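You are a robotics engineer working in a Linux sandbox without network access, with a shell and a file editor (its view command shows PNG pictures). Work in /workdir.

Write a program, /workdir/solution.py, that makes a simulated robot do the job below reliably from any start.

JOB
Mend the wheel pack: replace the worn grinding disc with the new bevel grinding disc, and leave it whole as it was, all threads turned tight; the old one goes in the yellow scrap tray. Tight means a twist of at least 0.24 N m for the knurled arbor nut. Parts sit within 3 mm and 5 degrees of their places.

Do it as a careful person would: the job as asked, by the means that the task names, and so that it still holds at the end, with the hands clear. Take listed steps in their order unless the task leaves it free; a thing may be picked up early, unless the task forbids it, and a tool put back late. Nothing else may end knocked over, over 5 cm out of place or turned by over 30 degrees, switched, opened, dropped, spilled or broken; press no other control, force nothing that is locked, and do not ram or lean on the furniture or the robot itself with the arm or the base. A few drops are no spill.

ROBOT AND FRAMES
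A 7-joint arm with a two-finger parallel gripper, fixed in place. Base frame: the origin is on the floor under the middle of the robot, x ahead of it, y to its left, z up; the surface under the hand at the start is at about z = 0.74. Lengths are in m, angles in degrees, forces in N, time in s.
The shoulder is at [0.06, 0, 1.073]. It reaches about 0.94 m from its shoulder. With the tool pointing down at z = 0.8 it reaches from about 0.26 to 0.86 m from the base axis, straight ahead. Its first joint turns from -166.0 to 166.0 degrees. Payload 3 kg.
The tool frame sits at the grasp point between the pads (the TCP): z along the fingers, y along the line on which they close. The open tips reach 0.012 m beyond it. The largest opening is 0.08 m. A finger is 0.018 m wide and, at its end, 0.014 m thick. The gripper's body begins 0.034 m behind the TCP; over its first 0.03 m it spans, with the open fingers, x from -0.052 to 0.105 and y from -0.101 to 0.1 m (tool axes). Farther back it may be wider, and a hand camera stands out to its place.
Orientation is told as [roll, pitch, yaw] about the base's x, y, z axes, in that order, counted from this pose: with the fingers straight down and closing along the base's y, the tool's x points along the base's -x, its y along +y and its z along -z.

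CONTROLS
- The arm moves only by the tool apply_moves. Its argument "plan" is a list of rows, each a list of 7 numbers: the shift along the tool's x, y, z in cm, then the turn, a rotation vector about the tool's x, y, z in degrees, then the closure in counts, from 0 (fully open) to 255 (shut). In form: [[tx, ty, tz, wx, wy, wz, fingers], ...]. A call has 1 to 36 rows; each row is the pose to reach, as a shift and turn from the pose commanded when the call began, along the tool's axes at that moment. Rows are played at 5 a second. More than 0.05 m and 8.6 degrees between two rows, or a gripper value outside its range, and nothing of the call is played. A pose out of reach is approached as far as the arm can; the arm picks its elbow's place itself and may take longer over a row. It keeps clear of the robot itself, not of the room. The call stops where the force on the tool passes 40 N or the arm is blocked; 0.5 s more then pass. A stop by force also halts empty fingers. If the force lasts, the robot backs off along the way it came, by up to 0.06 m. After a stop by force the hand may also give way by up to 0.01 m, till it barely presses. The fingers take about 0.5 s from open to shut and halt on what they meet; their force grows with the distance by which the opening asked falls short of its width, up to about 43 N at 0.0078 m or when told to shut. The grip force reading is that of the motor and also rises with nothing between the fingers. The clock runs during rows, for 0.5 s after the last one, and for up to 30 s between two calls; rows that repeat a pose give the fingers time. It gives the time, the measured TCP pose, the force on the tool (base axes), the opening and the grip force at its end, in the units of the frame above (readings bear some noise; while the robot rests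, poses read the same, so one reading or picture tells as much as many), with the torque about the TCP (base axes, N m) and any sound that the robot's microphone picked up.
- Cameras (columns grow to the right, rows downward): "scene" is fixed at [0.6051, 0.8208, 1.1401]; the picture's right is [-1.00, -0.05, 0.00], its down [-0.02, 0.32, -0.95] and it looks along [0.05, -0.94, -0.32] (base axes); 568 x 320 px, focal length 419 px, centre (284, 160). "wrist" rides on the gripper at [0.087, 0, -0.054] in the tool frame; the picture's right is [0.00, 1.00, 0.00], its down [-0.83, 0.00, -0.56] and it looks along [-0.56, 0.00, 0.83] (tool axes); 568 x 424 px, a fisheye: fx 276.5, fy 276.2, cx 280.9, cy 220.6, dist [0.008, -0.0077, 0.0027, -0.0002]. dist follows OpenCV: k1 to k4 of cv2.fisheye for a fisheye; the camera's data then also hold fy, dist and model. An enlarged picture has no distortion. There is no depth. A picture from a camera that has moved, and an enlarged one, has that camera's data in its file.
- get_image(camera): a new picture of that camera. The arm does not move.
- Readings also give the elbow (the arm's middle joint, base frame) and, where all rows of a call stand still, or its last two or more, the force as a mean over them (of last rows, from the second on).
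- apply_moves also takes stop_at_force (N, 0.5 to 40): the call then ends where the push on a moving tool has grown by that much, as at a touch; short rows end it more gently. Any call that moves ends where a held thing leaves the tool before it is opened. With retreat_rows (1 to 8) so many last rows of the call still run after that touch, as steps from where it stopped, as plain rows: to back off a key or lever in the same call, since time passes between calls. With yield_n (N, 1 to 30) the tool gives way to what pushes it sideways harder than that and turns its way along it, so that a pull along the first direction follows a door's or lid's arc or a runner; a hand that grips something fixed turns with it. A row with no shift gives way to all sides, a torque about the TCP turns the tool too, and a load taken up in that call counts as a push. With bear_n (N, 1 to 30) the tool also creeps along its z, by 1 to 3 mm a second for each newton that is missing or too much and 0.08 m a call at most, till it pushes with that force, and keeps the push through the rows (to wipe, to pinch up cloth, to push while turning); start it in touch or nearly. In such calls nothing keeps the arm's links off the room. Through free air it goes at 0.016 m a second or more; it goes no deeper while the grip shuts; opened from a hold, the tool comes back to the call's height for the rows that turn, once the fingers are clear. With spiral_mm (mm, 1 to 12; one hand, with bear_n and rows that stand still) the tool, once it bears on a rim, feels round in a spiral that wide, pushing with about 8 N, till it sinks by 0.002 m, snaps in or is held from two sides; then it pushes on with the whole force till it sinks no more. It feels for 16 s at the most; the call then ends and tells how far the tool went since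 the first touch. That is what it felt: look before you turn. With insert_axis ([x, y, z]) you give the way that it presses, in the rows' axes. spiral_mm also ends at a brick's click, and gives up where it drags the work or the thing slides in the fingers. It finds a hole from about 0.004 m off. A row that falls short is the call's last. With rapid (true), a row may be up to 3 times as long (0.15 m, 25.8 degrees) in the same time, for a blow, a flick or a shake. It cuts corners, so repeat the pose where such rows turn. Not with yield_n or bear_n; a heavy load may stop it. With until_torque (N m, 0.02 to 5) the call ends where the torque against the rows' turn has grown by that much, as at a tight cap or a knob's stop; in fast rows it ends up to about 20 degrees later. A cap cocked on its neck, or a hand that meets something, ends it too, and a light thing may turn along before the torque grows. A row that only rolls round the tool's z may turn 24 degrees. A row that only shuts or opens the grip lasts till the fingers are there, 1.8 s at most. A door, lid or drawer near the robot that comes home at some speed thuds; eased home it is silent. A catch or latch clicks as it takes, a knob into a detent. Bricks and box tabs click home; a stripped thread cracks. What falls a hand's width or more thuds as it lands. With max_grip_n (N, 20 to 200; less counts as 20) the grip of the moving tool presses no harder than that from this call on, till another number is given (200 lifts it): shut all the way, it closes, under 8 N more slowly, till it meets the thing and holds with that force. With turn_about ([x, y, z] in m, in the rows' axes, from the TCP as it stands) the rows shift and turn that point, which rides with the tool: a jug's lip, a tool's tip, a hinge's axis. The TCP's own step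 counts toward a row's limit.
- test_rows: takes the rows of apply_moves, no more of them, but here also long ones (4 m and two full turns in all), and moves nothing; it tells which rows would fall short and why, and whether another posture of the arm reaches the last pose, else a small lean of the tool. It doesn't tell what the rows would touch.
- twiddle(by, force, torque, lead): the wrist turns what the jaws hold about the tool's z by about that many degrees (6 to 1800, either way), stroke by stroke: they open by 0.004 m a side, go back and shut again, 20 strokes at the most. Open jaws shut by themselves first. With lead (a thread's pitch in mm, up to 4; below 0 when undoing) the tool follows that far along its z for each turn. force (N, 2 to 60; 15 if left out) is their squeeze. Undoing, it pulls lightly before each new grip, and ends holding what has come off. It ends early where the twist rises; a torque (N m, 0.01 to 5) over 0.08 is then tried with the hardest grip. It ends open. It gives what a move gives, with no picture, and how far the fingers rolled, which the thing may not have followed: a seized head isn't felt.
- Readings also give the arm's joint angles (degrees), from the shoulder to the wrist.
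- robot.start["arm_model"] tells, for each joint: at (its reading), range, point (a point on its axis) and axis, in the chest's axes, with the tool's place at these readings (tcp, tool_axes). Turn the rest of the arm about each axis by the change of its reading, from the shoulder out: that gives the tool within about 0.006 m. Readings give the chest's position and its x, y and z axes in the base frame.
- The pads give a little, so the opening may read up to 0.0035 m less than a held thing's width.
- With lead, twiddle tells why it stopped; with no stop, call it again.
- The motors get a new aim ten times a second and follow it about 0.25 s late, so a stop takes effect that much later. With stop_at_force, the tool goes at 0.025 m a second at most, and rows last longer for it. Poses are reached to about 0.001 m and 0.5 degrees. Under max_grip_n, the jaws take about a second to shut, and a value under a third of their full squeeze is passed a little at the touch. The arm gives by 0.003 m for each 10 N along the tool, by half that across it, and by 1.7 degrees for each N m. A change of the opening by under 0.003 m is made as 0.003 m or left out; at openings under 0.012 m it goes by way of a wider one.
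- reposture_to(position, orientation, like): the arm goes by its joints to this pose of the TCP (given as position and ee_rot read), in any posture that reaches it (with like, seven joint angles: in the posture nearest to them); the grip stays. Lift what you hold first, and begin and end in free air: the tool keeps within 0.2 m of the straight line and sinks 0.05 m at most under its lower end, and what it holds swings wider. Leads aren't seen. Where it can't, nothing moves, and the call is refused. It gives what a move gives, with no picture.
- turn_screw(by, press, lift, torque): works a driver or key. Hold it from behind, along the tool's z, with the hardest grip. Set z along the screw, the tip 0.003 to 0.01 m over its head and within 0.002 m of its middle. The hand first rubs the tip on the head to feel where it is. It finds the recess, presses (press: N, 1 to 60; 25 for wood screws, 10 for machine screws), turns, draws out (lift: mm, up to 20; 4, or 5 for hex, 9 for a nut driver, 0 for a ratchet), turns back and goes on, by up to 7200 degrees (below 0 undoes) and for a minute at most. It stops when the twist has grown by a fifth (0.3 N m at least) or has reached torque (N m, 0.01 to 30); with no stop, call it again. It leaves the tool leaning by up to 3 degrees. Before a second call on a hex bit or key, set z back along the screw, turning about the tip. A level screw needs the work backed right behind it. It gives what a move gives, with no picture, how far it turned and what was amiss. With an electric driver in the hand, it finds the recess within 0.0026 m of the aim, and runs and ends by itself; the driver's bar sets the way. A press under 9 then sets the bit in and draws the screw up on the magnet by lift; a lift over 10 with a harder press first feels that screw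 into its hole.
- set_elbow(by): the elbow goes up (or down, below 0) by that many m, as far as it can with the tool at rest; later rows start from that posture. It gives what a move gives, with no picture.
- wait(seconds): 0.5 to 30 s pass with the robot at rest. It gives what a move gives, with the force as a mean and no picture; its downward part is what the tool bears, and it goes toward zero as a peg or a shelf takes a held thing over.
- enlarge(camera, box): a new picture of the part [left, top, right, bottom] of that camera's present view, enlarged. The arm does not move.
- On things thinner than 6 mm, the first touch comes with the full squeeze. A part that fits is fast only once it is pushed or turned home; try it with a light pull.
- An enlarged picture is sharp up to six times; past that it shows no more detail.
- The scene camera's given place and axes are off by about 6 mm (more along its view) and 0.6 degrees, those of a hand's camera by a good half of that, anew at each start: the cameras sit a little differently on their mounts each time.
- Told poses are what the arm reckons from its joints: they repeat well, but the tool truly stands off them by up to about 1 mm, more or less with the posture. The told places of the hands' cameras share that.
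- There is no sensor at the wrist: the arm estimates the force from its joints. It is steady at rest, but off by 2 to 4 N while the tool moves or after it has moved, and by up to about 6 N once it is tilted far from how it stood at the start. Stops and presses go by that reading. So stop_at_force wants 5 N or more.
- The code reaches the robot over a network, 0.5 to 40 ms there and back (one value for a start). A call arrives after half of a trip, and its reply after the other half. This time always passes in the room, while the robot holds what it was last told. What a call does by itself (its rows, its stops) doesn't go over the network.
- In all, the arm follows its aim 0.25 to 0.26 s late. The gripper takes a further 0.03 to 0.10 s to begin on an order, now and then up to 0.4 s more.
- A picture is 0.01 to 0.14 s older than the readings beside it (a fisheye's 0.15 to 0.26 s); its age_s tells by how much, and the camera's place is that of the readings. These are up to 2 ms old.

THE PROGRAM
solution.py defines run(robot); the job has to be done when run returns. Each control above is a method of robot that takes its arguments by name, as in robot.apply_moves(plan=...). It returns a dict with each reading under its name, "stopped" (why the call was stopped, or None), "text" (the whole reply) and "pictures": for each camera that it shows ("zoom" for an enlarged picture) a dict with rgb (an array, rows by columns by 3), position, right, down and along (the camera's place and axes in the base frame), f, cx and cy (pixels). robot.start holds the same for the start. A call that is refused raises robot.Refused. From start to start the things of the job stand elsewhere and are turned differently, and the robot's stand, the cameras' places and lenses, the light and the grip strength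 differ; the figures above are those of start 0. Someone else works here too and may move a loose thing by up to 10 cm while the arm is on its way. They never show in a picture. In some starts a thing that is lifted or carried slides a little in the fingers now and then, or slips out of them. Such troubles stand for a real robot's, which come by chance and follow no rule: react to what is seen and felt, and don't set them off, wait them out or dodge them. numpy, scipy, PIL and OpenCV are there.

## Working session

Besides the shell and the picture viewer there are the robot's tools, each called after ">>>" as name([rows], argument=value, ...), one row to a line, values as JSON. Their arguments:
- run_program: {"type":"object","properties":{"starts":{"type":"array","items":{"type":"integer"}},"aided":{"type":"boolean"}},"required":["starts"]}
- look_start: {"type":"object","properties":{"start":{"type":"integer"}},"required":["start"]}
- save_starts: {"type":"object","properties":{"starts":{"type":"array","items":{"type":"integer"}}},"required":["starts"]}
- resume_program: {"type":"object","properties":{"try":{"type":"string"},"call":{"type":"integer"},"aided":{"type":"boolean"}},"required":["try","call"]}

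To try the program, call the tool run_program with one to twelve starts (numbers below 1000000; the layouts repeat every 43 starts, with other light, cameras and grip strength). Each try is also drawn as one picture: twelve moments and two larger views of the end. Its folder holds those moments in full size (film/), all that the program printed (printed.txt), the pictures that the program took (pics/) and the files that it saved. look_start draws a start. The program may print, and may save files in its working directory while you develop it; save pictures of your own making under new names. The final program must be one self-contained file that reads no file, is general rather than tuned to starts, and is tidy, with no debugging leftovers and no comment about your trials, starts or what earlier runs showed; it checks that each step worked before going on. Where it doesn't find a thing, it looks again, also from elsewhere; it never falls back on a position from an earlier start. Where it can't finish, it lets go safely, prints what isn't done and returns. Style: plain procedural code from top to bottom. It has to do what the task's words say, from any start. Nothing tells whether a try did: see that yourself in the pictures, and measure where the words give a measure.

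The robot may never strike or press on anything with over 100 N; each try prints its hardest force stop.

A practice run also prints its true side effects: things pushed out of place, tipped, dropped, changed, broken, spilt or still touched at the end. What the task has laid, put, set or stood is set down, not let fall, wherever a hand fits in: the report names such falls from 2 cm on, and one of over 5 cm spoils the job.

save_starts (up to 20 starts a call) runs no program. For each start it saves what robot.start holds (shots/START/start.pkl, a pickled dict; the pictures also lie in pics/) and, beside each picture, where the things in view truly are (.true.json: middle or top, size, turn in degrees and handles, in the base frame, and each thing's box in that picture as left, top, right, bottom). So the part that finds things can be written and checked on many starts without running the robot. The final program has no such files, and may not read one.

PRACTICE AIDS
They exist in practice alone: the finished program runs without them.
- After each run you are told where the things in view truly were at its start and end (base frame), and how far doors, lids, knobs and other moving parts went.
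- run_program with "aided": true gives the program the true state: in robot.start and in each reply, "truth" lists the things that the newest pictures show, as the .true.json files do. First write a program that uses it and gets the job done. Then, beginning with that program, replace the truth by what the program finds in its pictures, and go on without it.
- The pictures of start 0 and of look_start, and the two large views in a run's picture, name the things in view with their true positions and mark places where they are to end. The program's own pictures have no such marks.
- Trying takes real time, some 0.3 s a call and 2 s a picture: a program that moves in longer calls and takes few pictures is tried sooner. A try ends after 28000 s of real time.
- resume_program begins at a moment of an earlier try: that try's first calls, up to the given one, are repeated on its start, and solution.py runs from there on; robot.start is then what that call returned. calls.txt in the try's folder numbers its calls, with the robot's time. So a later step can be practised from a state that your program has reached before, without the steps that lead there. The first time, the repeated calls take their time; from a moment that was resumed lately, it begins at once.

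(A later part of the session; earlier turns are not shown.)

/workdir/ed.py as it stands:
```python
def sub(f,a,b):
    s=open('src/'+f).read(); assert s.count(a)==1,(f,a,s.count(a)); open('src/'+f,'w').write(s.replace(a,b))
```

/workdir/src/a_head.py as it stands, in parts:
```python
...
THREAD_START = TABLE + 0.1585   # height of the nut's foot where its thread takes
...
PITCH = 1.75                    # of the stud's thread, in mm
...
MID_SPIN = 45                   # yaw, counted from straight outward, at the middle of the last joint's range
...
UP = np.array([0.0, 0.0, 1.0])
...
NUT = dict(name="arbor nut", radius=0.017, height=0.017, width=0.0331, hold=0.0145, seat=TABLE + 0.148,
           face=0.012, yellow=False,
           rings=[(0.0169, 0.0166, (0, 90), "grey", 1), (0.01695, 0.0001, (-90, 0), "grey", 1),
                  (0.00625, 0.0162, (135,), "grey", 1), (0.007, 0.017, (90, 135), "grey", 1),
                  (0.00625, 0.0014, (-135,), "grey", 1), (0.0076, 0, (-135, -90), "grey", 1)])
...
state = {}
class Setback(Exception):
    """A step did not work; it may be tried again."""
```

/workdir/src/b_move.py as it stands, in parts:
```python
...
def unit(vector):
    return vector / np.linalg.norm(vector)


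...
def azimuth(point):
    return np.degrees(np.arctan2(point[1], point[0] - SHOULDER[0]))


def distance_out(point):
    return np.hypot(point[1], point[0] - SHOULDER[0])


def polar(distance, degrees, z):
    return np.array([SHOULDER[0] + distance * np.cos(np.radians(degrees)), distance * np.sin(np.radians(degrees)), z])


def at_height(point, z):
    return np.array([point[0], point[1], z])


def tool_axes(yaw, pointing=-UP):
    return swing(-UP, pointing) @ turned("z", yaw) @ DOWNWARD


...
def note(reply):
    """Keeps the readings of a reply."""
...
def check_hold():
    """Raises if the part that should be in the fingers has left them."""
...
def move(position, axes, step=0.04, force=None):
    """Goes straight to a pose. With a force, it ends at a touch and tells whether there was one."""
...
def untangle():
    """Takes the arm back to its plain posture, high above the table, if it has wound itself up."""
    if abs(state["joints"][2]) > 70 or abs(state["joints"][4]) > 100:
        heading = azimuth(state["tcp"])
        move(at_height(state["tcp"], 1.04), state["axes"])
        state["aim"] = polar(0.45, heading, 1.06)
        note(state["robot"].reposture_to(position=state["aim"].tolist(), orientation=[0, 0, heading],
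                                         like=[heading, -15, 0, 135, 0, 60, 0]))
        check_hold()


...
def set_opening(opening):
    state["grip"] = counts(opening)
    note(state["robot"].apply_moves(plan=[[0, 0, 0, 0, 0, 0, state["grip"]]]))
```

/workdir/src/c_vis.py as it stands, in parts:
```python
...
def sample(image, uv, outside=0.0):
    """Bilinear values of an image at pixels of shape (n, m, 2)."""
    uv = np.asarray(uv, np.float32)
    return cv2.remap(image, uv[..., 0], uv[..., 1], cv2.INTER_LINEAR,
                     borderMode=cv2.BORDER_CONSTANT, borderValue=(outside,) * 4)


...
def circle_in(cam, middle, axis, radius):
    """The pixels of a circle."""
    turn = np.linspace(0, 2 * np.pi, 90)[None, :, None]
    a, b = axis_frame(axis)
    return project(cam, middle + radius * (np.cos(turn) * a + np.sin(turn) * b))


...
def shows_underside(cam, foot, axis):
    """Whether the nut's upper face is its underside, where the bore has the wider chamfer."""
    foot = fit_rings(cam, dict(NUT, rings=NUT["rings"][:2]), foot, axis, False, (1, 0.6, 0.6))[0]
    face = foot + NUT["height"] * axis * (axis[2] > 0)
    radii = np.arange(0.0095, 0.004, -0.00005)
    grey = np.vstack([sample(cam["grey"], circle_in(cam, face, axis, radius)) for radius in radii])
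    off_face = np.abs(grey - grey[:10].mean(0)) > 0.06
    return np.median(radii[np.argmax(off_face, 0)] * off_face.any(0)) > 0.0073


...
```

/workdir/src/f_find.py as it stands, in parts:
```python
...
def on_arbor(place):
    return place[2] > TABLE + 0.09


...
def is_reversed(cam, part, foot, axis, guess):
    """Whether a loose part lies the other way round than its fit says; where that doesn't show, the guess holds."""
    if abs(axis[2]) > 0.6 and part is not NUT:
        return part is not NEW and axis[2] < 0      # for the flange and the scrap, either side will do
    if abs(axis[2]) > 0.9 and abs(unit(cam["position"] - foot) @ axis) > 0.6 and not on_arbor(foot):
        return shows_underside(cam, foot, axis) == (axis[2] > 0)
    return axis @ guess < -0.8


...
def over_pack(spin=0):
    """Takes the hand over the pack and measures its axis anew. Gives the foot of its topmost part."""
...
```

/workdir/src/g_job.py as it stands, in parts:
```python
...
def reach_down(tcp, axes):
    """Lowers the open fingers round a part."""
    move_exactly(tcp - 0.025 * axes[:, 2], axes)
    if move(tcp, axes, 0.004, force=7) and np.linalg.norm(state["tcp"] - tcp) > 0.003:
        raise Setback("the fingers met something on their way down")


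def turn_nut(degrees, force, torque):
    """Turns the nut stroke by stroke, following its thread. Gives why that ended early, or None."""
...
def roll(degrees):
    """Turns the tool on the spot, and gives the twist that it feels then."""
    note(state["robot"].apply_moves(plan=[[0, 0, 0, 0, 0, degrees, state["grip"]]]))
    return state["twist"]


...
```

```bash
cd /workdir && cat src/g_job.py src/z_dev.py build.py ed.py
```

```text
# ---------------------------------------------------------------- handling the parts

def close_on(part, foot, axis):
    """Grips a part that lies at the given pose."""
    set_opening(0)
    if abs(state["opening"] - part["width"]) > 0.0016:
        raise Setback(f"the fingers did not close on the {part['name']}")
    state["held"] = part
    state["in hand"] = ((foot - state["tcp"]) @ state["axes"] * (1, 0, 1), axis @ state["axes"])


def release(part):
    """Opens the fingers a little and leaves the part where it is."""
    state["held"] = None
    foot, axis = (state["axes"] @ vector for vector in state["in hand"])
    state["places"][part["name"]] = state["tcp"] + foot
    state["lies"][part["name"]] = unit(at_height(axis, 0)) if abs(axis[2]) < 0.5 else np.sign(axis[2]) * UP
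    set_opening(part["width"] + 0.009)


def reach_down(tcp, axes):
    """Lowers the open fingers round a part."""
    move_exactly(tcp - 0.025 * axes[:, 2], axes)
    if move(tcp, axes, 0.004, force=7) and np.linalg.norm(state["tcp"] - tcp) > 0.003:
        raise Setback("the fingers met something on their way down")


def turn_nut(degrees, force, torque):
    """Turns the nut stroke by stroke, following its thread. Gives why that ended early, or None."""
    way = 1 if degrees > 0 else -1
    if state["opening"] > NUT["width"] + 0.004:
        # A stroke takes half a turn; from here it stays clear of the last joint's ends.
        move(at_height(state["arbor"], state["tcp"][2]), tool_axes(azimuth(state["arbor"]) + MID_SPIN + 90 * way))
    state["grip"] = counts(NUT["width"] + 0.016)
    stopped = note(state["robot"].twiddle(by=round(degrees), force=force, lead=way * PITCH, torque=torque))["stopped"]
    if not stopped and np.linalg.norm((state["tcp"] - state["arbor"])[:2]) > 0.0025:
        raise Setback("the nut turns off centre")
    return stopped


def unscrew(seated):
    """Turns the nut that lies between the fingers off its thread, and holds it.

    A seated nut is broken loose first; one that may only rest on the thread's start is first turned in a little.
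    """
    for turn in [(-360, 30, 1.0) if seated else (180, 20, 0.3)] + 5 * [(-720, 30, 0.3)]:
        stopped = turn_nut(*turn)
        if stopped and "come off" in stopped:
            return
        if stopped:
            raise Setback(f"the nut does not turn ({stopped})")
    raise Setback("the nut has not come off")


def lift_off(part):
    """Lifts the held part clear of the stud."""
    if move(at_height(state["tcp"], max(STUD_TOP + 0.022, state["tcp"][2])), state["axes"], 0.004, force=12):
        state["held"] = None
        raise Setback(f"the {part['name']} sticks on the arbor")
    state["places"][part["name"]] = at_height(state["arbor"], TABLE)
    move(at_height(state["tcp"], CRUISE), state["axes"])


def take_off(part):
    """Takes the topmost part off the arbor."""
    spin = MID_SPIN - 90 if part is NUT else 0
    set_opening(part["width"] + 0.014)
    foot = over_pack(spin)
    seated = abs(foot[2] - part["seat"]) < 0.003
    axes = tool_axes(azimuth(state["arbor"]) + spin)
    reach_down(at_height(state["arbor"], (part["seat"] if seated else foot[2]) + part["hold"]), axes)
    if part is NUT:
        unscrew(seated)
    close_on(part, state["tcp"] - part["hold"] * UP, UP)
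    lift_off(part)


def hover_over(part, foot, axis):
    """Takes the hand close over a loose part. Gives the TCP and axes of the grip, and the part's foot and axis."""
    for _ in range(3):
        tcp, axes = plan_grip(part, foot, axis)
        travel(tcp - 0.06 * axes[:, 2], axes)
        seen = sight(part, foot, 0.01, [axis, -axis])
        if not seen:
            break
        before, middle = middle_of(part, foot, axis), middle_of(part, *seen[:2])
        if abs(seen.axis[2]) == 1 and middle[2] < TABLE + 0.003 + part["height"] / 2:
            middle = along_sight(seen.cam, middle, TABLE + part["height"] / 2)
        if np.linalg.norm(middle - before) < 0.006 and angle_between(axis, seen.axis) < 10:
            return tcp + middle - before, axes, foot + middle - before, axis
        foot, axis = seen[:2]
    raise Setback(f"the {part['name']} is no longer where it was")


def pick_up(part):
    """Picks a loose part up."""
    set_opening(part["width"] + 0.013)
    foot, axis = find_loose(part)
    if on_arbor(foot) and axis[2] > 0.99 and foot[2] < STUD_TOP - 0.002:
        state["places"][part["name"]] = foot
        take_off(part)
        return
    map_board([state["wide"]], foot, 0.35)
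    map_cap([state["wide"]], foot)
    tcp, axes, foot, axis = hover_over(part, foot, axis)
    tcp[2] = max(tcp[2], TABLE + 0.0005 + lowest_of_hand(axes, part["width"] + 0.013))
    reach_down(tcp, axes)
    close_on(part, foot, axis)
    if on_arbor(foot):
        lift_off(part)
    else:
        move(tcp - 0.05 * axes[:, 2], axes, 0.015)


def fetch(part):
    if state["held"] is part:
        return
    if on_arbor(state["places"][part["name"]]):
        take_off(part)
    else:
        pick_up(part)


def set_down(part, spots):
    """Sets the held part down on the best of the spots and draws the hand back."""
    measure_hold(part)
    tcp, axes = plan_release(part, spots)
    travel(tcp + 0.04 * UP, axes)
    move_exactly(tcp + 0.025 * UP, axes)
    move(tcp - 0.004 * UP, axes, 0.002, force=6)
    if state["tcp"][2] > tcp[2] + 0.012:
        raise Setback(f"the {part['name']} met something on its way down")
    release(part)
    move(state["tcp"] - 0.06 * axes[:, 2], axes, 0.02)


def find_room(part):
    """Looks for bare pieces of the table for the held part; if it must go down upside down, with room to turn it."""
    axis = state["in hand"][1]
    for z, aside in ((CRUISE, 0), (1.02, 0), (1.02, -15), (1.02, 15)):
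        look_from(state["arbor"], 0.18, z, aside=aside)
        spots = bare_spots(wide_view())
        if axis[2] > 0 and axis[0] < 0.4:
            spots = fit_for_turning(part, spots[::3])
        if spots:
            return spots[:12]
    raise Setback("no bare piece of table is in sight")


def lay_aside(part):
    """Lays a part on a bare piece of the table, and takes it anew until it lies right side up."""
    for _ in range(4):
        fetch(part)
        set_down(part, find_room(part))
        if state["lies"][part["name"]][2] > 0.9:
            seen = sight(part, at_height(state["places"][part["name"]], TABLE), 0.012, [UP, -UP]) or find_loose(part)
            state["places"][part["name"]], state["lies"][part["name"]] = seen[:2]
            if seen[1][2] > 0.9:
                return
    raise Setback(f"the {part['name']} does not lie right side up")


def lies_in_tray(part, foot, axis):
    middle, turn = state["tray"]
    return np.all(np.abs((middle_of(part, foot, axis) - middle) @ turn) < (0.06, 0.05, 0.032))


def scrap(part):
    """Lays a part in the scrap tray."""
    fetch(part)
    if angle_between(state["in hand"][1], -UP) > 45:
        lay_aside(part)
        fetch(part)
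    find_tray()
    middle, turn = state["tray"]
    set_down(part, [(40 * np.hypot(x, y), middle + turn @ (x, y, 0))
                    for x in np.linspace(-0.033, 0.033, 7) for y in np.linspace(-0.023, 0.023, 5)])
    seen = sight(part, at_height(state["places"][part["name"]], TRAY_FLOOR), 0.012, [UP, -UP]) or find_loose(part)
    if not lies_in_tray(part, *seen[:2]):
        raise Setback(f"the {part['name']} does not lie in the tray")


def lower_onto_pack(part, spin, rest):
    """Brings a part over the stud and lowers it until its foot stands at the height of its rest."""
    fetch(part)
    straight = measure_hold(part)
    if straight:
        over_pack(spin)
        straight = measure_hold(part)
    if not straight:
        lay_aside(part)
        raise Setback(f"the {part['name']} sat askew in the fingers")
    offset = state["in hand"][0]
    axes = tool_axes(azimuth(state["arbor"]) + spin)
    move_exactly(at_height(state["arbor"], STUD_TOP + 0.006) - axes @ offset, axes)
    move(at_height(state["arbor"], rest - 0.003) - axes @ offset, axes, 0.003, force=8)
    for _ in range(4):
        if state["tcp"][2] - offset[2] < rest + 0.003:
            return
        note(state["robot"].apply_moves(plan=[[0, 0, 0, 0, 0, 0, SHUT]] * 5, bear_n=8, spiral_mm=2))
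        check_hold()
    raise Setback(f"the {part['name']} did not go down on the arbor")


def mount(part):
    """Slides a part on to the arbor and checks that it is seated."""
    lower_onto_pack(part, 0, part["seat"])
    release(part)
    if abs(over_pack()[2] - part["seat"]) > 0.0025:
        raise Setback(f"the {part['name']} is not seated")


def screw_on():
    """Starts the nut on the stud, turns it down on to the flange and checks that it is there."""
    lower_onto_pack(NUT, MID_SPIN + 135, THREAD_START)
    note(state["robot"].apply_moves(plan=[[0, 0, 0, 0, 0, 7.5 * row, SHUT] for row in range(1, 9)], bear_n=6))
    offset = state["in hand"][0]
    if state["tcp"][2] - offset[2] < THREAD_START - 0.007:
        state["in hand"] = (offset - NUT["height"] * UP, UP)
        raise Setback("the nut slides past its thread, so it is upside down")
    state["held"] = None
    state["places"][NUT["name"]] = at_height(state["arbor"], NUT["seat"])
    lowest = NUT["seat"] + offset[2] - 0.0015
    for _ in range(10):
        turns = np.clip((state["tcp"][2] - lowest) / PITCH * 1000, 0.5, 2)
        if turn_nut(360 * turns, 20, 0.3) or state["tcp"][2] < lowest:
            break
    set_opening(NUT["width"] + 0.014)
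    if abs(over_pack(MID_SPIN)[2] - NUT["seat"]) > 0.0025:
        raise Setback("the nut has not gone down on to the flange")


def roll(degrees):
    """Turns the tool on the spot, and gives the twist that it feels then."""
    note(state["robot"].apply_moves(plan=[[0, 0, 0, 0, 0, degrees, state["grip"]]]))
    return state["twist"]


def tighten():
    """Turns the nut on in small steps until the twist is well past what counts as tight."""
    set_opening(NUT["width"] + 0.014)
    over_pack(110)
    reach_down(at_height(state["arbor"], NUT["seat"] + NUT["hold"]), tool_axes(azimuth(state["arbor"]) + 110))
    idle = np.median([roll(2) for _ in range(5)])
    close_on(NUT, at_height(state["arbor"], NUT["seat"]), UP)
    state["held"] = None
    twists = [0.0]
    for _ in range(80):
        twists.append(roll(2) - idle)
        # Once it is tight, a twist that has stopped growing means that the whole arbor turns along.
        stalled = np.sum(np.array(twists) > 1.3 * TIGHT) > 7
        if min(twists[-2:]) > 1.7 * TIGHT or stalled and twists[-1] > 1.5 * TIGHT:
            break
    # The drop of the reading on letting go is a second measure of the twist; the lower one counts.
    loaded = state["twist"]
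    set_opening(NUT["width"] + 0.014)
    twist = min(twists[-1], loaded - state["twist"])
    move(at_height(state["tcp"], CRUISE), state["axes"], 0.02)
    if twist < 1.25 * TIGHT:
        raise Setback("the nut is not tight yet")
    print(f"The nut is tight: {twist:.2f} N m.")


def check_result():
    """Looks at the pack and the tray once more, and leaves the hand high above the table."""
    if abs(over_pack()[2] - NUT["seat"]) > 0.0025:
        raise Setback("the pack does not have its old height")
    find_tray()
    if not lies_in_tray(WORN, *find_loose(WORN)):
        scrap(WORN)
    look_from(state["arbor"], 0.2, 1.08)


# ---------------------------------------------------------------- the job

def back_off():
    """Takes the hand up into free air; it keeps hold of a part that it carries."""
    if not state["held"] and state["opening"] < 0.07:
        set_opening(state["opening"] + 0.009 if state["grip"] == SHUT else state["opening"])
    if state["tcp"][2] < CRUISE:
        move(at_height(state["tcp"], CRUISE), state["axes"], 0.01)


def see_through(step, *parts):
    """Does a step, anew after each setback. Tells whether it has worked."""
    for attempt in range(8):
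        try:
            if attempt:
                back_off()
            step(*parts)
            return True
        except (Setback, state["robot"].Refused) as setback:
            print(f"Setback: {setback}.")
    return False


def run(robot):
    state.clear()
    state.update({"robot": robot, "held": None, "grip": 0, "aim": np.zeros(3), "things": {}, "lies": {},
                  "camera places": []})
    note(robot.start)
    steps = [("find the things of the job", survey),
             ("take the nut off", lay_aside, NUT),
             ("take the flange off", lay_aside, FLANGE),
             ("put the worn disc in the scrap tray", scrap, WORN),
             ("fit the new disc", mount, NEW),
             ("put the flange back", mount, FLANGE),
             ("screw the nut on", screw_on),
             ("tighten the nut", tighten),
             ("check the result", check_result)]
    for number, (_, step, *parts) in enumerate(steps):
        if not see_through(step, *parts):
            if state["held"]:
                see_through(lay_aside, state["held"])
            see_through(back_off)
            print("Not done: " + "; ".join(text for text, *_ in steps[number:]) + ".")
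            return
    print("The wheel pack is mended.")


# ================================================================ development logging (not part of the program)
import time as _time, traceback as _tb, pickle as _pk, builtins as _b
_LOG = []
def _r(x, n=4):
    if isinstance(x, dict): return x.get("name", "cam")
    if isinstance(x, np.ndarray): return np.round(x, n).tolist() if x.size < 10 else "arr"
    if isinstance(x, (tuple, list)): return [_r(y, n) for y in x[:4]]
    if isinstance(x, (float, np.floating)): return round(float(x), n)
    return x
def _log(*a): _LOG.append(" ".join(str(x) for x in a))
def print(*a):
    _log("PRINT", *a); _b.print(*a)
class _Proxy:
    def __init__(s, r): s.r = r; s.n = 0; s.Refused = r.Refused; s.start = r.start; s.t = 0
    def __getattr__(s, name):
        f = getattr(s.r, name)
        def call(**k):
            s.n += 1
            y = f(**k); s.t = y.get("time_s", s.t)
            if name == "apply_moves":
                _log("   ", s.n, "t%.0f" % y["time_s"], "mv%d" % len(k["plan"]), "g%d" % k["plan"][-1][6], k.get("stop_at_force", ""), y["position"], y["ee_rot"], "F", y["ft_force"], "Tz", y["ft_torque"][2], "o", y["opening"], "j", np.round(y["joint angles"]).astype(int).tolist(), "e%.2f" % ((np.array(y["elbow"]) - SHOULDER) @ unit(np.cross(UP, np.array(y["position"]) - SHOULDER))), (y["stopped"] or "")[:150], "SOUND " + str(y.get("sound")) if y.get("sound") else "")
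            elif name in ("twiddle", "set_elbow", "reposture_to"):
                _log("   ", s.n, "t%.0f" % y["time_s"], name, k, y["position"], y["ee_rot"], "F", y["ft_force"], "o", y["opening"], "j", np.round(y["joint angles"]).astype(int).tolist(), "e%.2f" % ((np.array(y["elbow"]) - SHOULDER) @ unit(np.cross(UP, np.array(y["position"]) - SHOULDER))), y.get("fingers rolled"), y["stopped"])
            elif name == "test_rows": _log("   ", s.n, name, y["text"][:200].replace("\n", " "))
            elif name != "wait": _log("   ", s.n, name, k.get("camera"), k.get("box", ""))
            return y
        return call
def _wrap(name, show):
    f = globals()[name]
    def g(*a, **k):
        t = _time.process_time()
        if show is None: _log("STEP", name, _r(a), "call", state["robot"].n); _STATES[state["robot"].n, name] = _pk.dumps({k: v for k, v in state.items() if k not in ("robot", "wide")})
        y = f(*a, **k)
        if show and show(a, y) is not True: _log("  >", name, show(a, y), "%.1fs" % (_time.process_time() - t))
        return y
    globals()[name] = g
_STATES = {}
_see = see_through
def see_through(step, *parts):
    import builtins
    globals()["range"] = lambda *a: builtins.range(*((4,) if a == (8,) else a))
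    return _see(step, *parts)
def _pose(a, y):
    return _r(y[0]), "spin %.0f lean %.0f" % (yaw_of(y[1], azimuth(y[0]) + 45) - azimuth(y[0]), angle_between(y[1][:, 2], -UP))
_wrap("locate", lambda a, y: (a[1]["name"], _r(y[0]), "tilt %.1f share %.2f" % (angle_between(y[1], UP), y[2]), "tint", bool(has_tint(a[0], a[1], y[0], y[1]))))
_wrap("sight", lambda a, y: (_r((y[0] - state["tcp"]) @ state["axes"] * 1000, 1), _r(np.degrees(y[1] @ state["axes"])[:2], 1)) if y and len(a) > 4 and a[4] else (_r(y[1], 2) if y and y[1][2] < .99 else True if y else "none"))
_wrap("measure_hold", lambda a, y: (_r(state["in hand"][0] * 1000, 1), _r(np.degrees(state["in hand"][1][:2]), 1), y))
_wrap("over_pack", lambda a, y: (_r(y), _r(state["arbor"]), _r(camera_offset() * 1000, 1)))
_wrap("calibrate", lambda a, y: (_r(state["mount error"], 1), _r(state["arbor"])))
_wrap("match_sides", lambda a, y: (a[2][0][3], _r(y)))
_wrap("arbor_in", lambda a, y: _r(y))
_wrap("likely_spots", lambda a, y: _r(y, 3))
_wrap("map_leaflet", lambda a, y: {k: _r(v[0].mean(0), 3) for k, v in state["things"].items()})
_wrap("plan_grip", _pose); _wrap("plan_release", _pose)
for _n in "survey lay_aside scrap mount screw_on tighten check_result take_off pick_up back_off".split(): _wrap(_n, None)
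_run = run
def run(robot):
    p = _Proxy(robot)
    try: _run(p)
    except Exception: print(_tb.format_exc()[-260:])
    _b.print("sim time", p.t, "calls", p.n)
    open("log.txt", "w").write("\n".join(_LOG)); _pk.dump(_STATES, open("states.pkl", "wb"))
import sys,glob,pickle,base64,zlib
parts=sorted(glob.glob('src/[a-g]_*.py'))+([] if 'final' in sys.argv else ['src/z_dev.py'])
s=''.join(open(p).read() for p in parts)
if 'exp' in sys.argv:
    f=sys.argv[2]
    if len(sys.argv)>3:
        run,call,step=sys.argv[3:6]
        blob=base64.b64encode(zlib.compress(pickle.load(open(f'runs/{run}/states.pkl','rb'))[int(call),step])).decode()
        s+=f'\nimport base64,zlib\ndef _load(robot):\n    state.update(_pk.loads(zlib.decompress(base64.b64decode("{blob}"))))\n    state["robot"]=robot; state.setdefault("camera places",[(tool_axes(y),tool_axes(y)@[.0866,0,-.053]+np.median(state.get("camera offsets",[np.zeros(3)]),0)) for y in range(0,360,10)]); state.setdefault("lies",dict()); robot.n={call}; note(robot.wait(seconds=0.5)); wide_view()\n'
    s+='\n'+open(f).read()
open('solution.py','w').write(s)
def sub(f,a,b):
    s=open('src/'+f).read(); assert s.count(a)==1,(f,a,s.count(a)); open('src/'+f,'w').write(s.replace(a,b))
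```

```bash
cd /workdir && cat t31.py && cat x7.py && ls runs | tail -20 && grep -n "twiddle" runs/042_start110/log.txt | cut -c1-330
```

```text
exec(open('u.py').read())
def chamfer(cam, foot, axis):
    foot = fit_rings(cam, dict(NUT, rings=NUT["rings"][:2]), foot, axis, False, (1, 0.6, 0.6))[0]
    face = foot + NUT["height"] * axis * (axis[2] > 0)
    radii = np.arange(0.0105, 0.004, -0.00005)
    grey = np.vstack([sample(cam["grey"], circle_in(cam, face, axis, radius)) for radius in radii])
    grey = ndimage.uniform_filter(grey, (5, 7), mode=("nearest", "wrap"))
    off = np.abs(grey - grey[:30].mean(0))
    off_face = off > max(0.04, 6 * off[:30].mean())
    edge = radii[np.argmax(off_face, 0)] * off_face.any(0)
    return np.percentile((edge[:45] + edge[45:]) / 2, (50,75))
if not os.path.exists('nutset.pkl'):
  D=[]
  for run in sorted(glob.glob('runs/042_*'))+['runs/041_start46','runs/017_start1','runs/017_start2','runs/017_start42']:
    run=run[5:]; D+=[(run,i) for i in locs(run) if i['name']=='arbor nut' and i['foot'][2]<.762 and i['share']>.68 and (i['tilt']<6 or i['tilt']>174)][:22]
  pickle.dump(D,open('nutset.pkl','wb'))
last=None
for run,i in pickle.load(open('nutset.pkl','rb')):
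        if run!=last: print('\n'+run,end=''); last=run
        c=rd(i['f'],i['o'],i['err']); top=at_height(i['foot'],i['foot'][2]+(.017 if i['tilt']<90 else 0)); top=along_sight(c,top,.757)
        e=chamfer(c,top-.017*UP,UP); eye=unit(c['position']-top)[2]
        print(' %d%s:%.2f/%.2f'%(i['n'],'g' if eye<.6 else 'f' if np.linalg.norm(c['position']-top)>.2 else 'c',*(1000*e)),end='')
def _run(robot):
    _load(robot)
    def tr(pos,yaw,like):
        try: note(robot.reposture_to(position=list(map(float,pos)),orientation=[0,0,float(yaw)],like=list(map(float,like)))); state["aim"]=np.array(pos); return True
        except robot.Refused as e: _log("REF",_r(np.array(pos)),yaw,like,e); return False
    h=azimuth(state["tcp"])
    move(state["tcp"],tool_axes(h+MID_SPIN))
    note(robot.set_elbow(by=.3))
    move(state["tcp"],tool_axes(h))
    move(at_height(state["tcp"],1.04),state["axes"])
    tr(polar(.45,h,1.06),h,[h,-15,0,135,0,60,0])
    move(polar(.65,h,1.04),state["axes"])
    note(robot.set_elbow(by=.3))
    move(polar(.4,h,.95),state["axes"])
034_start0
035_start0
036_start0
037_start0
038_start0
039_start46
041_start46
042_start100
042_start101
042_start102
042_start103
042_start104
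042_start105
042_start106
042_start107
042_start108
042_start109
042_start110
042_start111
043_start101
41:    32 t60 twiddle {'by': -360, 'force': 30, 'lead': -1.75, 'torque': 1.0} [0.4679, 0.6424, 0.904] [0.2, 0.0, -167.3] F [0.5, -0.3, -1.1] o 0.0517 j [41, 53, 26, 67, -23, 65, -125] e-0.05 -360.0 None
44:    35 t119 twiddle {'by': -720, 'force': 30, 'lead': -1.75, 'torque': 0.3} [0.4681, 0.6428, 0.9083] [0.4, -0.2, -167.2] F [-0.7, 0.3, -1.4] o 0.0507 j [39, 54, 30, 66, -26, 67, -124] e-0.06 -720.0 None
47:    38 t178 twiddle {'by': -720, 'force': 30, 'lead': -1.75, 'torque': 0.3} [0.4684, 0.6426, 0.9122] [-0.1, -0.5, -167.2] F [-0.3, 0.2, -2.2] o 0.0507 j [38, 54, 31, 66, -26, 67, -124] e-0.06 -720.0 None
50:    41 t222 twiddle {'by': -720, 'force': 30, 'lead': -1.75, 'torque': 0.3} [0.4682, 0.6418, 0.9201] [0.0, 0.1, -97.4] F [-0.4, 0.2, -1.8] o 0.0325 j [33, 56, 41, 66, -36, 70, -190] e-0.08 -610.0 it has come off its thread and is still held
344:    268 t514 twiddle {'by': 720, 'force': 20, 'lead': 1.75, 'torque': 0.3} [0.4681, 0.6425, 0.9097] [-0.2, 0.5, -2.8] F [0.4, -1.8, -1.9] o 0.0507 j [60, 50, -4, 67, 4, 64, 59] e0.01 720.0 None
347:    271 t564 twiddle {'by': 720, 'force': 20, 'lead': 1.75, 'torque': 0.3} [0.4676, 0.6424, 0.9054] [0.2, -0.4, 11.9] F [1.2, -0.2, -1.1] o 0.0517 j [55, 49, 4, 69, -4, 62, 47] e-0.01 720.0 None
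350:    274 t624 twiddle {'by': 720, 'force': 20, 'lead': 1.75, 'torque': 0.3} [0.468, 0.6425, 0.9029] [0.0, -0.1, 44.7] F [1.6, -1.2, -0.8] o 0.0517 j [50, 50, 11, 68, -9, 63, 17] e-0.02 720.0 None
352:    276 t693 twiddle {'by': 513, 'force': 20, 'lead': 1.75, 'torque': 0.3} [0.4683, 0.6421, 0.9031] [0.1, -0.2, 79.6] F [0.2, -1.2, -0.2] o 0.0517 j [47, 51, 16, 68, -14, 63, -16] e-0.03 319.0 None
354:    278 t742 twiddle {'by': 555, 'force': 20, 'lead': 1.75, 'torque': 0.3} [0.468, 0.6415, 0.9057] [0.0, -0.3, 57.2] F [0.6, 0.4, 0.3] o 0.0515 j [49, 50, 13, 68, -11, 63, 5] e-0.02 555.0 None
356:    280 t805 twiddle {'by': 720, 'force': 20, 'lead': 1.75, 'torque': 0.3} [0.4678, 0.6414, 0.9062] [0.1, -0.1, 90.8] F [0.2, -0.5, 0.0] o 0.051 j [46, 51, 18, 68, -15, 64, -26] e-0.03 269.0 the twist at the wrist rose to the torque asked for
```

```bash
cd /workdir && for s in 100 103 104 107 108 109 111; do echo == $s; awk '/STEP screw_on/,/STEP tighten/' runs/042_start$s/log.txt | grep -E "twiddle|over_pack|measure_hold|mv8" | cut -c1-260; done
```

```text
== 100
  > measure_hold ([0.0, 0.0, 14.4], [-0.0, -0.0], np.True_) 0.1s
  > over_pack ([0.5525, 0.0782, 0.8759], [0.5526, 0.0782, 0.74], [-1.4, 0.5, 0.0]) 0.1s
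  > measure_hold ([0.0, 0.0, 14.5], [-0.0, -0.0], np.True_) 0.1s
    201 t393 mv8 g255  [0.5522, 0.0785, 0.9126] [-0.1, -0.2, 128.9] F [-0.4, -2.3, 5.4] Tz 0.3 o 0.033 j [1, 6, 8, 137, -1, 37, -119] e-0.01  
    202 t434 twiddle {'by': 720, 'force': 20, 'lead': 1.75, 'torque': 0.3} [0.5526, 0.078, 0.9099] [0.6, 0.3, -52.0] F [-0.4, -0.2, 0.0] o 0.0513 j [10, 6, -1, 138, 1, 36, 60] e0.00 720.0 None
    205 t483 twiddle {'by': 720, 'force': 20, 'lead': 1.75, 'torque': 0.3} [0.552, 0.0784, 0.9058] [0.0, -0.9, -36.1] F [1.8, -2.0, 0.2] o 0.0516 j [8, 7, 1, 138, -1, 35, 46] e-0.00 720.0 None
    208 t542 twiddle {'by': 720, 'force': 20, 'lead': 1.75, 'torque': 0.3} [0.5533, 0.0781, 0.9005] [0.0, -0.2, -20.9] F [-0.2, -0.8, 0.8] o 0.0519 j [7, 8, 2, 138, -1, 35, 30] e-0.00 720.0 None
  > over_pack ([0.5522, 0.0782, 0.8879], [0.5522, 0.0781, 0.74], [-1.4, 0.5, 0.0]) 0.0s
== 103
  > measure_hold ([0.0, 0.0, 14.4], [-0.0, -0.0], np.True_) 0.1s
  > over_pack ([0.4848, 0.6727, 0.8761], [0.4848, 0.6726, 0.74], [0.8, -1.0, 0.0]) 0.1s
  > measure_hold ([0.0, 0.0, 13.8], [-0.0, -0.0], np.True_) 0.2s
    201 t389 mv8 g255  [0.4847, 0.6728, 0.9126] [0.1, 0.3, 177.9] F [-0.2, 0.3, 4.3] Tz 0.0 o 0.0326 j [46, 64, 27, 45, -25, 75, -112] e-0.03  
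    202 t432 twiddle {'by': 720, 'force': 20, 'lead': 1.75, 'torque': 0.3} [0.4849, 0.6728, 0.9092] [-0.3, -0.5, -3.3] F [0.6, 0.8, 0.8] o 0.0507 j [57, 61, 2, 46, -2, 73, 62] e-0.00 720.0 None
    205 t481 twiddle {'by': 720, 'force': 20, 'lead': 1.75, 'torque': 0.3} [0.4847, 0.6727, 0.9062] [-0.2, -0.1, 12.4] F [1.4, -0.2, -1.0] o 0.0518 j [56, 62, 4, 46, -4, 72, 47] e-0.00 720.0 None
    208 t531 twiddle {'by': 720, 'force': 20, 'lead': 1.75, 'torque': 0.3} [0.4836, 0.6726, 0.904] [-0.1, -0.5, 11.9] F [-0.2, -0.4, -0.6] o 0.0518 j [56, 61, 3, 48, -3, 71, 47] e-0.00 720.0 None
    211 t550 twiddle {'by': 720, 'force': 20, 'lead': 1.75, 'torque': 0.3} [0.4848, 0.6726, 0.9038] [0.2, -0.2, -171.6] F [-0.8, 0.7, -1.0] o 0.0507 j [46, 64, 26, 45, -24, 75, -123] e-0.03 2.0 the twist at the wrist rose to the torque asked for
  > over_pack ([0.4849, 0.6725, 0.8877], [0.485, 0.6723, 0.74], [0.8, -1.0, 0.0]) 0.0s
== 104
  > measure_hold ([0.0, 0.0, 13.4], [-0.0, -0.0], np.True_) 0.1s
  > over_pack ([0.3321, 0.6356, 0.8759], [0.3321, 0.6357, 0.74], [-0.3, -1.5, 0.0]) 0.1s
  > measure_hold ([0.0, 0.0, 13.8], [-0.0, -0.0], np.True_) 0.2s
    200 t383 mv8 g255  [0.3314, 0.6358, 0.9123] [0.0, 0.1, -173.4] F [-0.4, -0.9, 4.3] Tz 0.08 o 0.0328 j [57, 35, 12, 92, -9, 53, -115] e-0.03  
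    201 t424 twiddle {'by': 720, 'force': 20, 'lead': 1.75, 'torque': 0.3} [0.3318, 0.6357, 0.9082] [0.7, 0.0, 6.0] F [0.3, -1.8, 0.8] o 0.0508 j [64, 35, 3, 93, -2, 52, 62] e-0.01 720.0 None
    204 t472 twiddle {'by': 720, 'force': 20, 'lead': 1.75, 'torque': 0.3} [0.3313, 0.6355, 0.9049] [0.6, 0.7, 21.5] F [1.3, -1.9, 0.3] o 0.0517 j [63, 35, 4, 93, -2, 52, 46] e-0.01 720.0 None
    207 t528 twiddle {'by': 720, 'force': 20, 'lead': 1.75, 'torque': 0.3} [0.3317, 0.6355, 0.9016] [-0.1, 0.0, 103.3] F [-0.1, -0.7, 0.8] o 0.0517 j [52, 37, 17, 93, -13, 52, -29] e-0.04 673.0 the twist at the wrist rose to the torque asked for
  > over_pack ([0.3324, 0.6348, 0.8888], [0.3322, 0.6354, 0.74], [-0.3, -1.4, 0.0]) 0.0s
== 107
  > measure_hold ([0.0, 0.0, 13.8], [-0.0, -0.0], np.True_) 0.1s
  > over_pack ([0.4867, 0.6139, 0.876], [0.4867, 0.6139, 0.74], [-0.5, -1.5, 0.0]) 0.1s
  > measure_hold ([0.0, 0.0, 14.3], [-0.0, -0.0], np.True_) 0.2s
    200 t390 mv8 g255  [0.4865, 0.6144, 0.9128] [-0.2, 0.1, 175.4] F [-1.4, -1.2, 5.3] Tz 0.19 o 0.0326 j [54, 46, 2, 73, -2, 61, -119] e-0.00  
    201 t431 twiddle {'by': 720, 'force': 20, 'lead': 1.75, 'torque': 0.3} [0.4872, 0.6144, 0.9103] [0.2, -0.2, -4.7] F [-1.2, 0.7, -1.6] o 0.0506 j [58, 46, -4, 74, 3, 60, 58] e0.01 720.0 None
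    204 t479 twiddle {'by': 720, 'force': 20, 'lead': 1.75, 'torque': 0.3} [0.4872, 0.6144, 0.9078] [0.6, 0.4, 10.0] F [-0.8, 0.8, -1.5] o 0.0518 j [52, 46, 5, 74, -3, 60, 47] e-0.01 720.0 None
    207 t534 twiddle {'by': 720, 'force': 20, 'lead': 1.75, 'torque': 0.3} [0.4871, 0.6152, 0.9046] [-0.1, 0.2, 92.8] F [-0.9, 1.4, -1.2] o 0.0516 j [42, 49, 20, 72, -17, 62, -30] e-0.04 675.0 the twist at the wrist rose to the torque asked for
  > over_pack ([0.4875, 0.6137, 0.8888], [0.4874, 0.6143, 0.74], [-0.5, -1.5, 0.0]) 0.0s
== 108
  > measure_hold ([0.0, 0.0, 13.9], [-0.0, -0.0], np.True_) 0.1s
  > over_pack ([0.6285, 0.5318, 0.8761], [0.6285, 0.5317, 0.74], [0.9, -0.8, 0.0]) 0.1s
  > measure_hold ([0.0, 0.0, 18.7], [-0.0, -0.0], np.True_) 0.2s
    216 t412 mv8 g255  [0.6281, 0.532, 0.9174] [0.0, 0.0, 163.4] F [-1.2, -2.2, 5.4] Tz 0.16 o 0.0325 j [44, 54, -2, 58, 2, 68, -121] e0.00  
    217 t454 twiddle {'by': 720, 'force': 20, 'lead': 1.75, 'torque': 0.3} [0.6279, 0.5317, 0.9152] [0.3, -0.2, -17.2] F [-0.6, -0.8, -0.3] o 0.0507 j [48, 54, -9, 59, 8, 67, 57] e0.02 720.0 None
    220 t503 twiddle {'by': 720, 'force': 20, 'lead': 1.75, 'torque': 0.3} [0.6281, 0.5317, 0.9118] [-0.2, -0.2, -2.2] F [0.4, -0.9, 0.9] o 0.0518 j [43, 54, 0, 59, 0, 67, 45] e0.00 720.0 None
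    223 t562 twiddle {'by': 720, 'force': 20, 'lead': 1.75, 'torque': 0.3} [0.6284, 0.5316, 0.9091] [0.2, 0.0, 35.3] F [-0.6, -0.1, 0.2] o 0.0515 j [39, 54, 8, 59, -6, 67, 10] e-0.01 720.0 None
    225 t594 twiddle {'by': 720, 'force': 20, 'lead': 1.75, 'torque': 0.3} [0.6281, 0.5313, 0.9086] [0.0, 0.1, 38.1] F [0.6, -0.1, 0.3] o 0.0521 j [39, 54, 7, 59, -6, 67, 8] e-0.01 105.0 the twist at the wrist rose to the torque asked for
  > over_pack ([0.6286, 0.5317, 0.8877], [0.6285, 0.5315, 0.74], [0.9, -0.8, 0.0]) 0.0s
== 109
  > measure_hold ([0.0, 0.0, 13.2], [-0.0, -0.0], np.True_) 0.1s
  > over_pack ([0.4185, 0.5826, 0.876], [0.4185, 0.5826, 0.74], [-0.2, -1.0, 0.0]) 0.1s
  > measure_hold ([0.0, 0.0, 13.9], [-0.0, -0.0], np.True_) 0.1s
    245 t419 mv8 g255  [0.4182, 0.5825, 0.9121] [-0.2, -0.2, 178.1] F [-1.3, -1.4, 3.9] Tz -0.01 o 0.0325 j [55, 34, 4, 95, -2, 52, -118] e-0.01  
    246 t461 twiddle {'by': 720, 'force': 20, 'lead': 1.75, 'torque': 0.3} [0.4181, 0.5827, 0.9079] [0.5, -0.1, -1.9] F [0.3, -1.1, -1.4] o 0.0508 j [59, 34, -1, 95, 1, 51, 60] e0.00 720.0 None
    249 t510 twiddle {'by': 720, 'force': 20, 'lead': 1.75, 'torque': 0.3} [0.4185, 0.5826, 0.905] [0.2, -0.3, 13.1] F [-0.1, -0.5, 0.3] o 0.0519 j [56, 34, 3, 95, -2, 51, 47] e-0.01 720.0 None
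    252 t566 twiddle {'by': 720, 'force': 20, 'lead': 1.75, 'torque': 0.3} [0.4183, 0.5831, 0.9017] [0.0, -0.3, 95.8] F [0.3, 0.0, -0.7] o 0.0516 j [43, 36, 18, 95, -14, 51, -29] e-0.04 673.0 the twist at the wrist rose to the torque asked for
  > over_pack ([0.4183, 0.5823, 0.8884], [0.4183, 0.5826, 0.74], [-0.2, -1.0, 0.0]) 0.0s
== 111
  > measure_hold ([0.0, 0.0, 13.3], [-0.0, -0.0], np.True_) 0.1s
  > over_pack ([0.463, 0.661, 0.876], [0.463, 0.661, 0.74], [1.0, 1.2, 0.0]) 0.1s
  > measure_hold ([0.0, 0.0, 13.5], [-0.0, -0.0], np.True_) 0.2s
    203 t416 mv8 g255  [0.4626, 0.6614, 0.9122] [0.1, 0.1, 178.6] F [0.7, -0.2, 4.7] Tz 0.11 o 0.0335 j [51, 54, 12, 61, -11, 67, -116] e-0.02  
    204 t458 twiddle {'by': 720, 'force': 20, 'lead': 1.75, 'torque': 0.3} [0.4632, 0.6613, 0.9088] [-0.1, -0.7, -1.7] F [-0.1, -0.1, 1.3] o 0.0519 j [60, 53, -3, 62, 2, 65, 60] e0.01 720.0 None
    207 t507 twiddle {'by': 720, 'force': 20, 'lead': 1.75, 'torque': 0.3} [0.4632, 0.6612, 0.9048] [0.2, -0.3, 13.1] F [-0.6, 0.1, 1.0] o 0.0507 j [56, 53, 4, 62, -4, 65, 47] e-0.01 720.0 None
    210 t564 twiddle {'by': 720, 'force': 20, 'lead': 1.75, 'torque': 0.3} [0.4631, 0.6615, 0.9009] [0.0, 0.1, 102.6] F [1.0, -1.0, 0.8] o 0.0507 j [48, 55, 19, 61, -17, 67, -37] e-0.03 675.0 the twist at the wrist rose to the torque asked for
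  > over_pack ([0.4628, 0.6611, 0.8887], [0.4627, 0.6616, 0.74], [1.0, 1.2, 0.0]) 0.0s
```

```bash
cd /workdir && cut -c1-260 runs/043_start101/log.txt | tail -20; echo; grep -n -E "twiddle|reposture|PRINT|set_elbow" runs/042_start101/log.txt | cut -c1-260 | head -30; for s in 100 103 104 107 108 109 110 111; do echo == $s $(awk '/STEP tighten/,/STEP check_result/' runs/042_start$s/log.txt | grep -c "mv1 g255") $(grep "is tight" runs/042_start$s/log.txt); done
```

```text
    50 get_image wrist 
    51 t212 mv22 g255  [0.2878, 0.4275, 0.9451] [-0.1, 0.0, 128.5] F [0.4, 1.9, -0.4] Tz -0.1 o 0.0327 j [-22, 0, 84, 139, -1, 41, -66] e-0.00  
    52 t214 mv3 g255  [0.2877, 0.4279, 0.945] [-0.1, 0.0, 107.3] F [0.6, 0.9, -0.8] Tz -0.1 o 0.0327 j [-20, 1, 82, 139, -1, 41, -44] e-0.00  
    53 t215 set_elbow {'by': 0.3} [0.2877, 0.4279, 0.945] [-0.1, -0.1, 107.4] F [0.3, 1.0, -0.6] o 0.0327 j [-20, 1, 82, 139, -1, 41, -44] e-0.00 None None
    54 t216 mv7 g255  [0.2877, 0.4282, 0.9454] [-0.1, 0.2, 62.0] F [-0.9, 2.0, -1.7] Tz -0.13 o 0.0327 j [-16, 1, 78, 139, -2, 41, 1] e-0.01  
    55 t218 mv3 g255  [0.2875, 0.4284, 1.0393] [0.0, 0.3, 62.0] F [0.6, 1.4, -2.3] Tz -0.15 o 0.0327 j [-3, -19, 62, 132, 19, 58, -15] e0.09  
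    56 t220 reposture_to {'position': [0.271321218377625, 0.39729503226619395, 1.06], 'orientation': [0, 0, 61.991489488412434], 'like': [61.991489488412434, -15.0, 0.0, 135.0, 0.0, 60.0, 0.0]} [0.271, 0.397, 1.0599] [-0.2, -0.2, 61.9] F [-0.4, 1.8, 1.1] o 0.0
    57 t222 mv6 g255  [0.3652, 0.5746, 1.0397] [-0.2, -0.2, 61.9] F [0.1, 0.0, -1.4] Tz -0.09 o 0.0327 j [59, 19, 3, 97, -1, 63, 1] e-0.00  
    58 t223 set_elbow {'by': 0.3} [0.3652, 0.5738, 1.0393] [-0.2, -0.2, 61.9] F [0.1, 0.6, -1.8] o 0.0327 j [59, 19, 3, 98, -1, 63, 1] e-0.00 None None
    59 t224 mv7 g255  [0.2475, 0.3526, 0.9509] [-0.2, -0.3, 61.9] F [0.0, 1.9, -1.5] Tz -0.1 o 0.0327 j [60, -14, 2, 155, 0, 40, 0] e0.00  

41:    33 t58 twiddle {'by': -360, 'force': 30, 'lead': -1.75, 'torque': 1.0} [0.2867, 0.4284, 0.9043] [-0.1, -0.2, -162.8] F [0.3, 2.0, 0.0] o 0.0508 j [50, 5, 12, 140, -2, 35, -134] e-0.01 -360.0 None
44:    36 t115 twiddle {'by': -720, 'force': 30, 'lead': -1.75, 'torque': 0.3} [0.287, 0.4285, 0.9082] [0.0, -0.4, -162.6] F [0.7, 0.4, 0.8] o 0.0508 j [31, 6, 30, 140, -4, 36, -132] e-0.02 -720.0 None
47:    39 t173 twiddle {'by': -720, 'force': 30, 'lead': -1.75, 'torque': 0.3} [0.2866, 0.4283, 0.9125] [0.4, -0.6, -162.0] F [0.8, -0.1, 1.2] o 0.0508 j [6, 8, 56, 139, -10, 37, -128] e-0.04 -720.0 None
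50:    42 t203 twiddle {'by': -720, 'force': 30, 'lead': -1.75, 'torque': 0.3} [0.2876, 0.4284, 0.9192] [0.0, 0.0, -72.9] F [-0.2, 1.5, -0.5] o 0.0327 j [-17, 18, 78, 139, -28, 41, -206] e-0.10 -450.0 it has come off its thread and is still held
55:PRINT Setback: it found no way there; nothing moved.
59:PRINT Setback: it found no way there; nothing moved.
63:PRINT Setback: it found no way there; nothing moved.
67:PRINT Setback: it found no way there; nothing moved.
70:PRINT Setback: it found no way there; nothing moved.
74:PRINT Setback: it found no way there; nothing moved.
78:PRINT Setback: it found no way there; nothing moved.
82:PRINT Setback: it found no way there; nothing moved.
84:PRINT Not done: take the nut off; take the flange off; put the worn disc in the scrap tray; fit the new disc; put the flange back; screw the nut on; tighten the nut; check the result.
== 100 17 PRINT The nut is tight: 0.40 N m.
== 103 8 PRINT The nut is tight: 0.52 N m.
== 104 4 PRINT The nut is tight: 0.31 N m.
== 107 5 PRINT The nut is tight: 0.41 N m.
== 108 9 PRINT The nut is tight: 0.64 N m.
== 109 6 PRINT The nut is tight: 0.47 N m.
== 110 5 PRINT The nut is tight: 0.59 N m.
== 111 21 PRINT The nut is tight: 0.49 N m.
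```

```bash
cd /workdir && cat > e1.py <<'EOF'
from ed import sub
sub('c_vis.py','''    radii = np.arange(0.0095, 0.004, -0.00005)
    grey = np.vstack([sample(cam["grey"], circle_in(cam, face, axis, radius)) for radius in radii])
    off_face = np.abs(grey - grey[:10].mean(0)) > 0.06
    return np.median(radii[np.argmax(off_face, 0)] * off_face.any(0)) > 0.0073
''','''    radii = np.arange(0.0105, 0.004, -0.00005)
    grey = np.vstack([sample(cam["grey"], circle_in(cam, face, axis, radius)) for radius in radii])
    grey = ndimage.uniform_filter(grey, (5, 7), mode=("nearest", "wrap"))
    change = np.abs(grey - grey[:30].mean(0))
    off_face = change > max(0.04, 6 * change[:30].mean())
    edge = radii[np.argmax(off_face, 0)] * off_face.any(0)
    return np.median(edge + np.roll(edge, len(edge) // 2)) / 2 > 0.00735
''')
sub('f_find.py','''    if abs(axis[2]) > 0.9 and abs(unit(cam["position"] - foot) @ axis) > 0.6 and not on_arbor(foot):
        return shows_underside(cam, foot, axis) == (axis[2] > 0)
''','''    face_shows = abs(axis[2]) > 0.9 and abs(unit(cam["position"] - foot) @ axis) > 0.6 and not on_arbor(foot)
    if face_shows and part["name"] in state["tumbled"]:
        return shows_underside(cam, foot, axis) == (axis[2] > 0)
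''')
sub('b_move.py','''        state["held"] = None
        state["places"][part["name"]], state["lies"]''','''        state["held"] = None
        state["tumbled"].add(part["name"])
        state["places"][part["name"]], state["lies"]''')
sub('g_job.py','''"things": {}, "lies": {},
                  "camera places": []})''','''"things": {}, "lies": {},
                  "tumbled": set(), "camera places": []})''')
sub('b_move.py','''    if abs(state["joints"][2]) > 70 or abs(state["joints"][4]) > 100:
        heading = azimuth(state["tcp"])
        move(at_height(state["tcp"], 1.04), state["axes"])
        state["aim"] = polar(0.45, heading, 1.06)
        note(state["robot"].reposture_to(position=state["aim"].tolist(), orientation=[0, 0, heading],
                                         like=[heading, -15, 0, 135, 0, 60, 0]))
        check_hold()
''','''    if abs(state["joints"][2]) < 70 and abs(state["joints"][4]) < 100:
        return
    heading = azimuth(state["tcp"])
    move(state["tcp"], tool_axes(heading))
    move(polar(np.clip(distance_out(state["tcp"]), 0.45, 0.6), heading, 1.04), state["axes"])
    try:
        note(state["robot"].reposture_to(position=polar(0.45, heading, 1.06).tolist(), orientation=[0, 0, heading],
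                                         like=[heading, -15, 0, 135, 0, 60, 0]))
    except state["robot"].Refused:
        # A stretched arm leaves the elbow less room to stray.
        move(polar(0.65, heading, 1.04), state["axes"])
        note(state["robot"].set_elbow(by=0.3))
    check_hold()
''')
sub('g_job.py','''        state["in hand"] = (offset - NUT["height"] * UP, UP)
        raise''','''        state["in hand"] = (offset - NUT["height"] * UP, UP)
        state["tumbled"].add(NUT["name"])
        raise''')
sub('g_job.py','''    lowest = NUT["seat"] + offset[2] - 0.0015
    for _ in range(10):
        turns = np.clip((state["tcp"][2] - lowest) / PITCH * 1000, 0.5, 2)
        if turn_nut(360 * turns, 20, 0.3) or state["tcp"][2] < lowest:
            break
    set_opening(NUT["width"] + 0.014)
    if abs(over_pack(MID_SPIN)[2] - NUT["seat"]) > 0.0025:
        raise Setback("the nut has not gone down on to the flange")
''','''    height = THREAD_START
    for _ in range(3):
        # It stops a little short of the flange, since a stroke against the seat could drag the arbor round.
        degrees = 360 * (height - NUT["seat"]) * 1000 / PITCH - 75
        calls = int(degrees / 720) + 1
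        for _ in range(calls):
            if turn_nut(degrees / calls, 20, 0.2):
                break
        set_opening(NUT["width"] + 0.014)
        height = over_pack(MID_SPIN - 90)[2]
        if abs(height - NUT["seat"]) < 0.0018:
            return
        if not NUT["seat"] < height < THREAD_START - 0.002:
            break
        reach_down(at_height(state["arbor"], height + NUT["hold"]), state["axes"])
    raise Setback("the nut has not gone down on to the flange")
''')
EOF
python e1.py && sed -i 's/state.setdefault("lies",dict());/state.setdefault("lies",dict()); state.setdefault("tumbled",set());/' build.py && python build.py && python -c "import solution" && grep -h -A1 "over_pack" runs/042_start1{00,03,04,07,08,09,10,11}/log.txt | grep over_pack | awk -F'[][,]' '{print $4}' | sort | uniq -c | awk '$2>0.885'
```

```text
      1  0.8875
      2  0.8877
      5  0.8879
      3  0.888
      1  0.8881
      6  0.8882
      3  0.8883
      3  0.8884
      1  0.8885
      3  0.8887
      2  0.8888
      2  0.889
```

```bash
cd /workdir && python - <<'EOF'
from ed import sub
sub('g_job.py','height = over_pack(MID_SPIN - 90)[2]','height = over_pack(MID_SPIN + 90)[2]')
EOF
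python build.py && python -c "import solution" && echo ok
```

```text
ok
```

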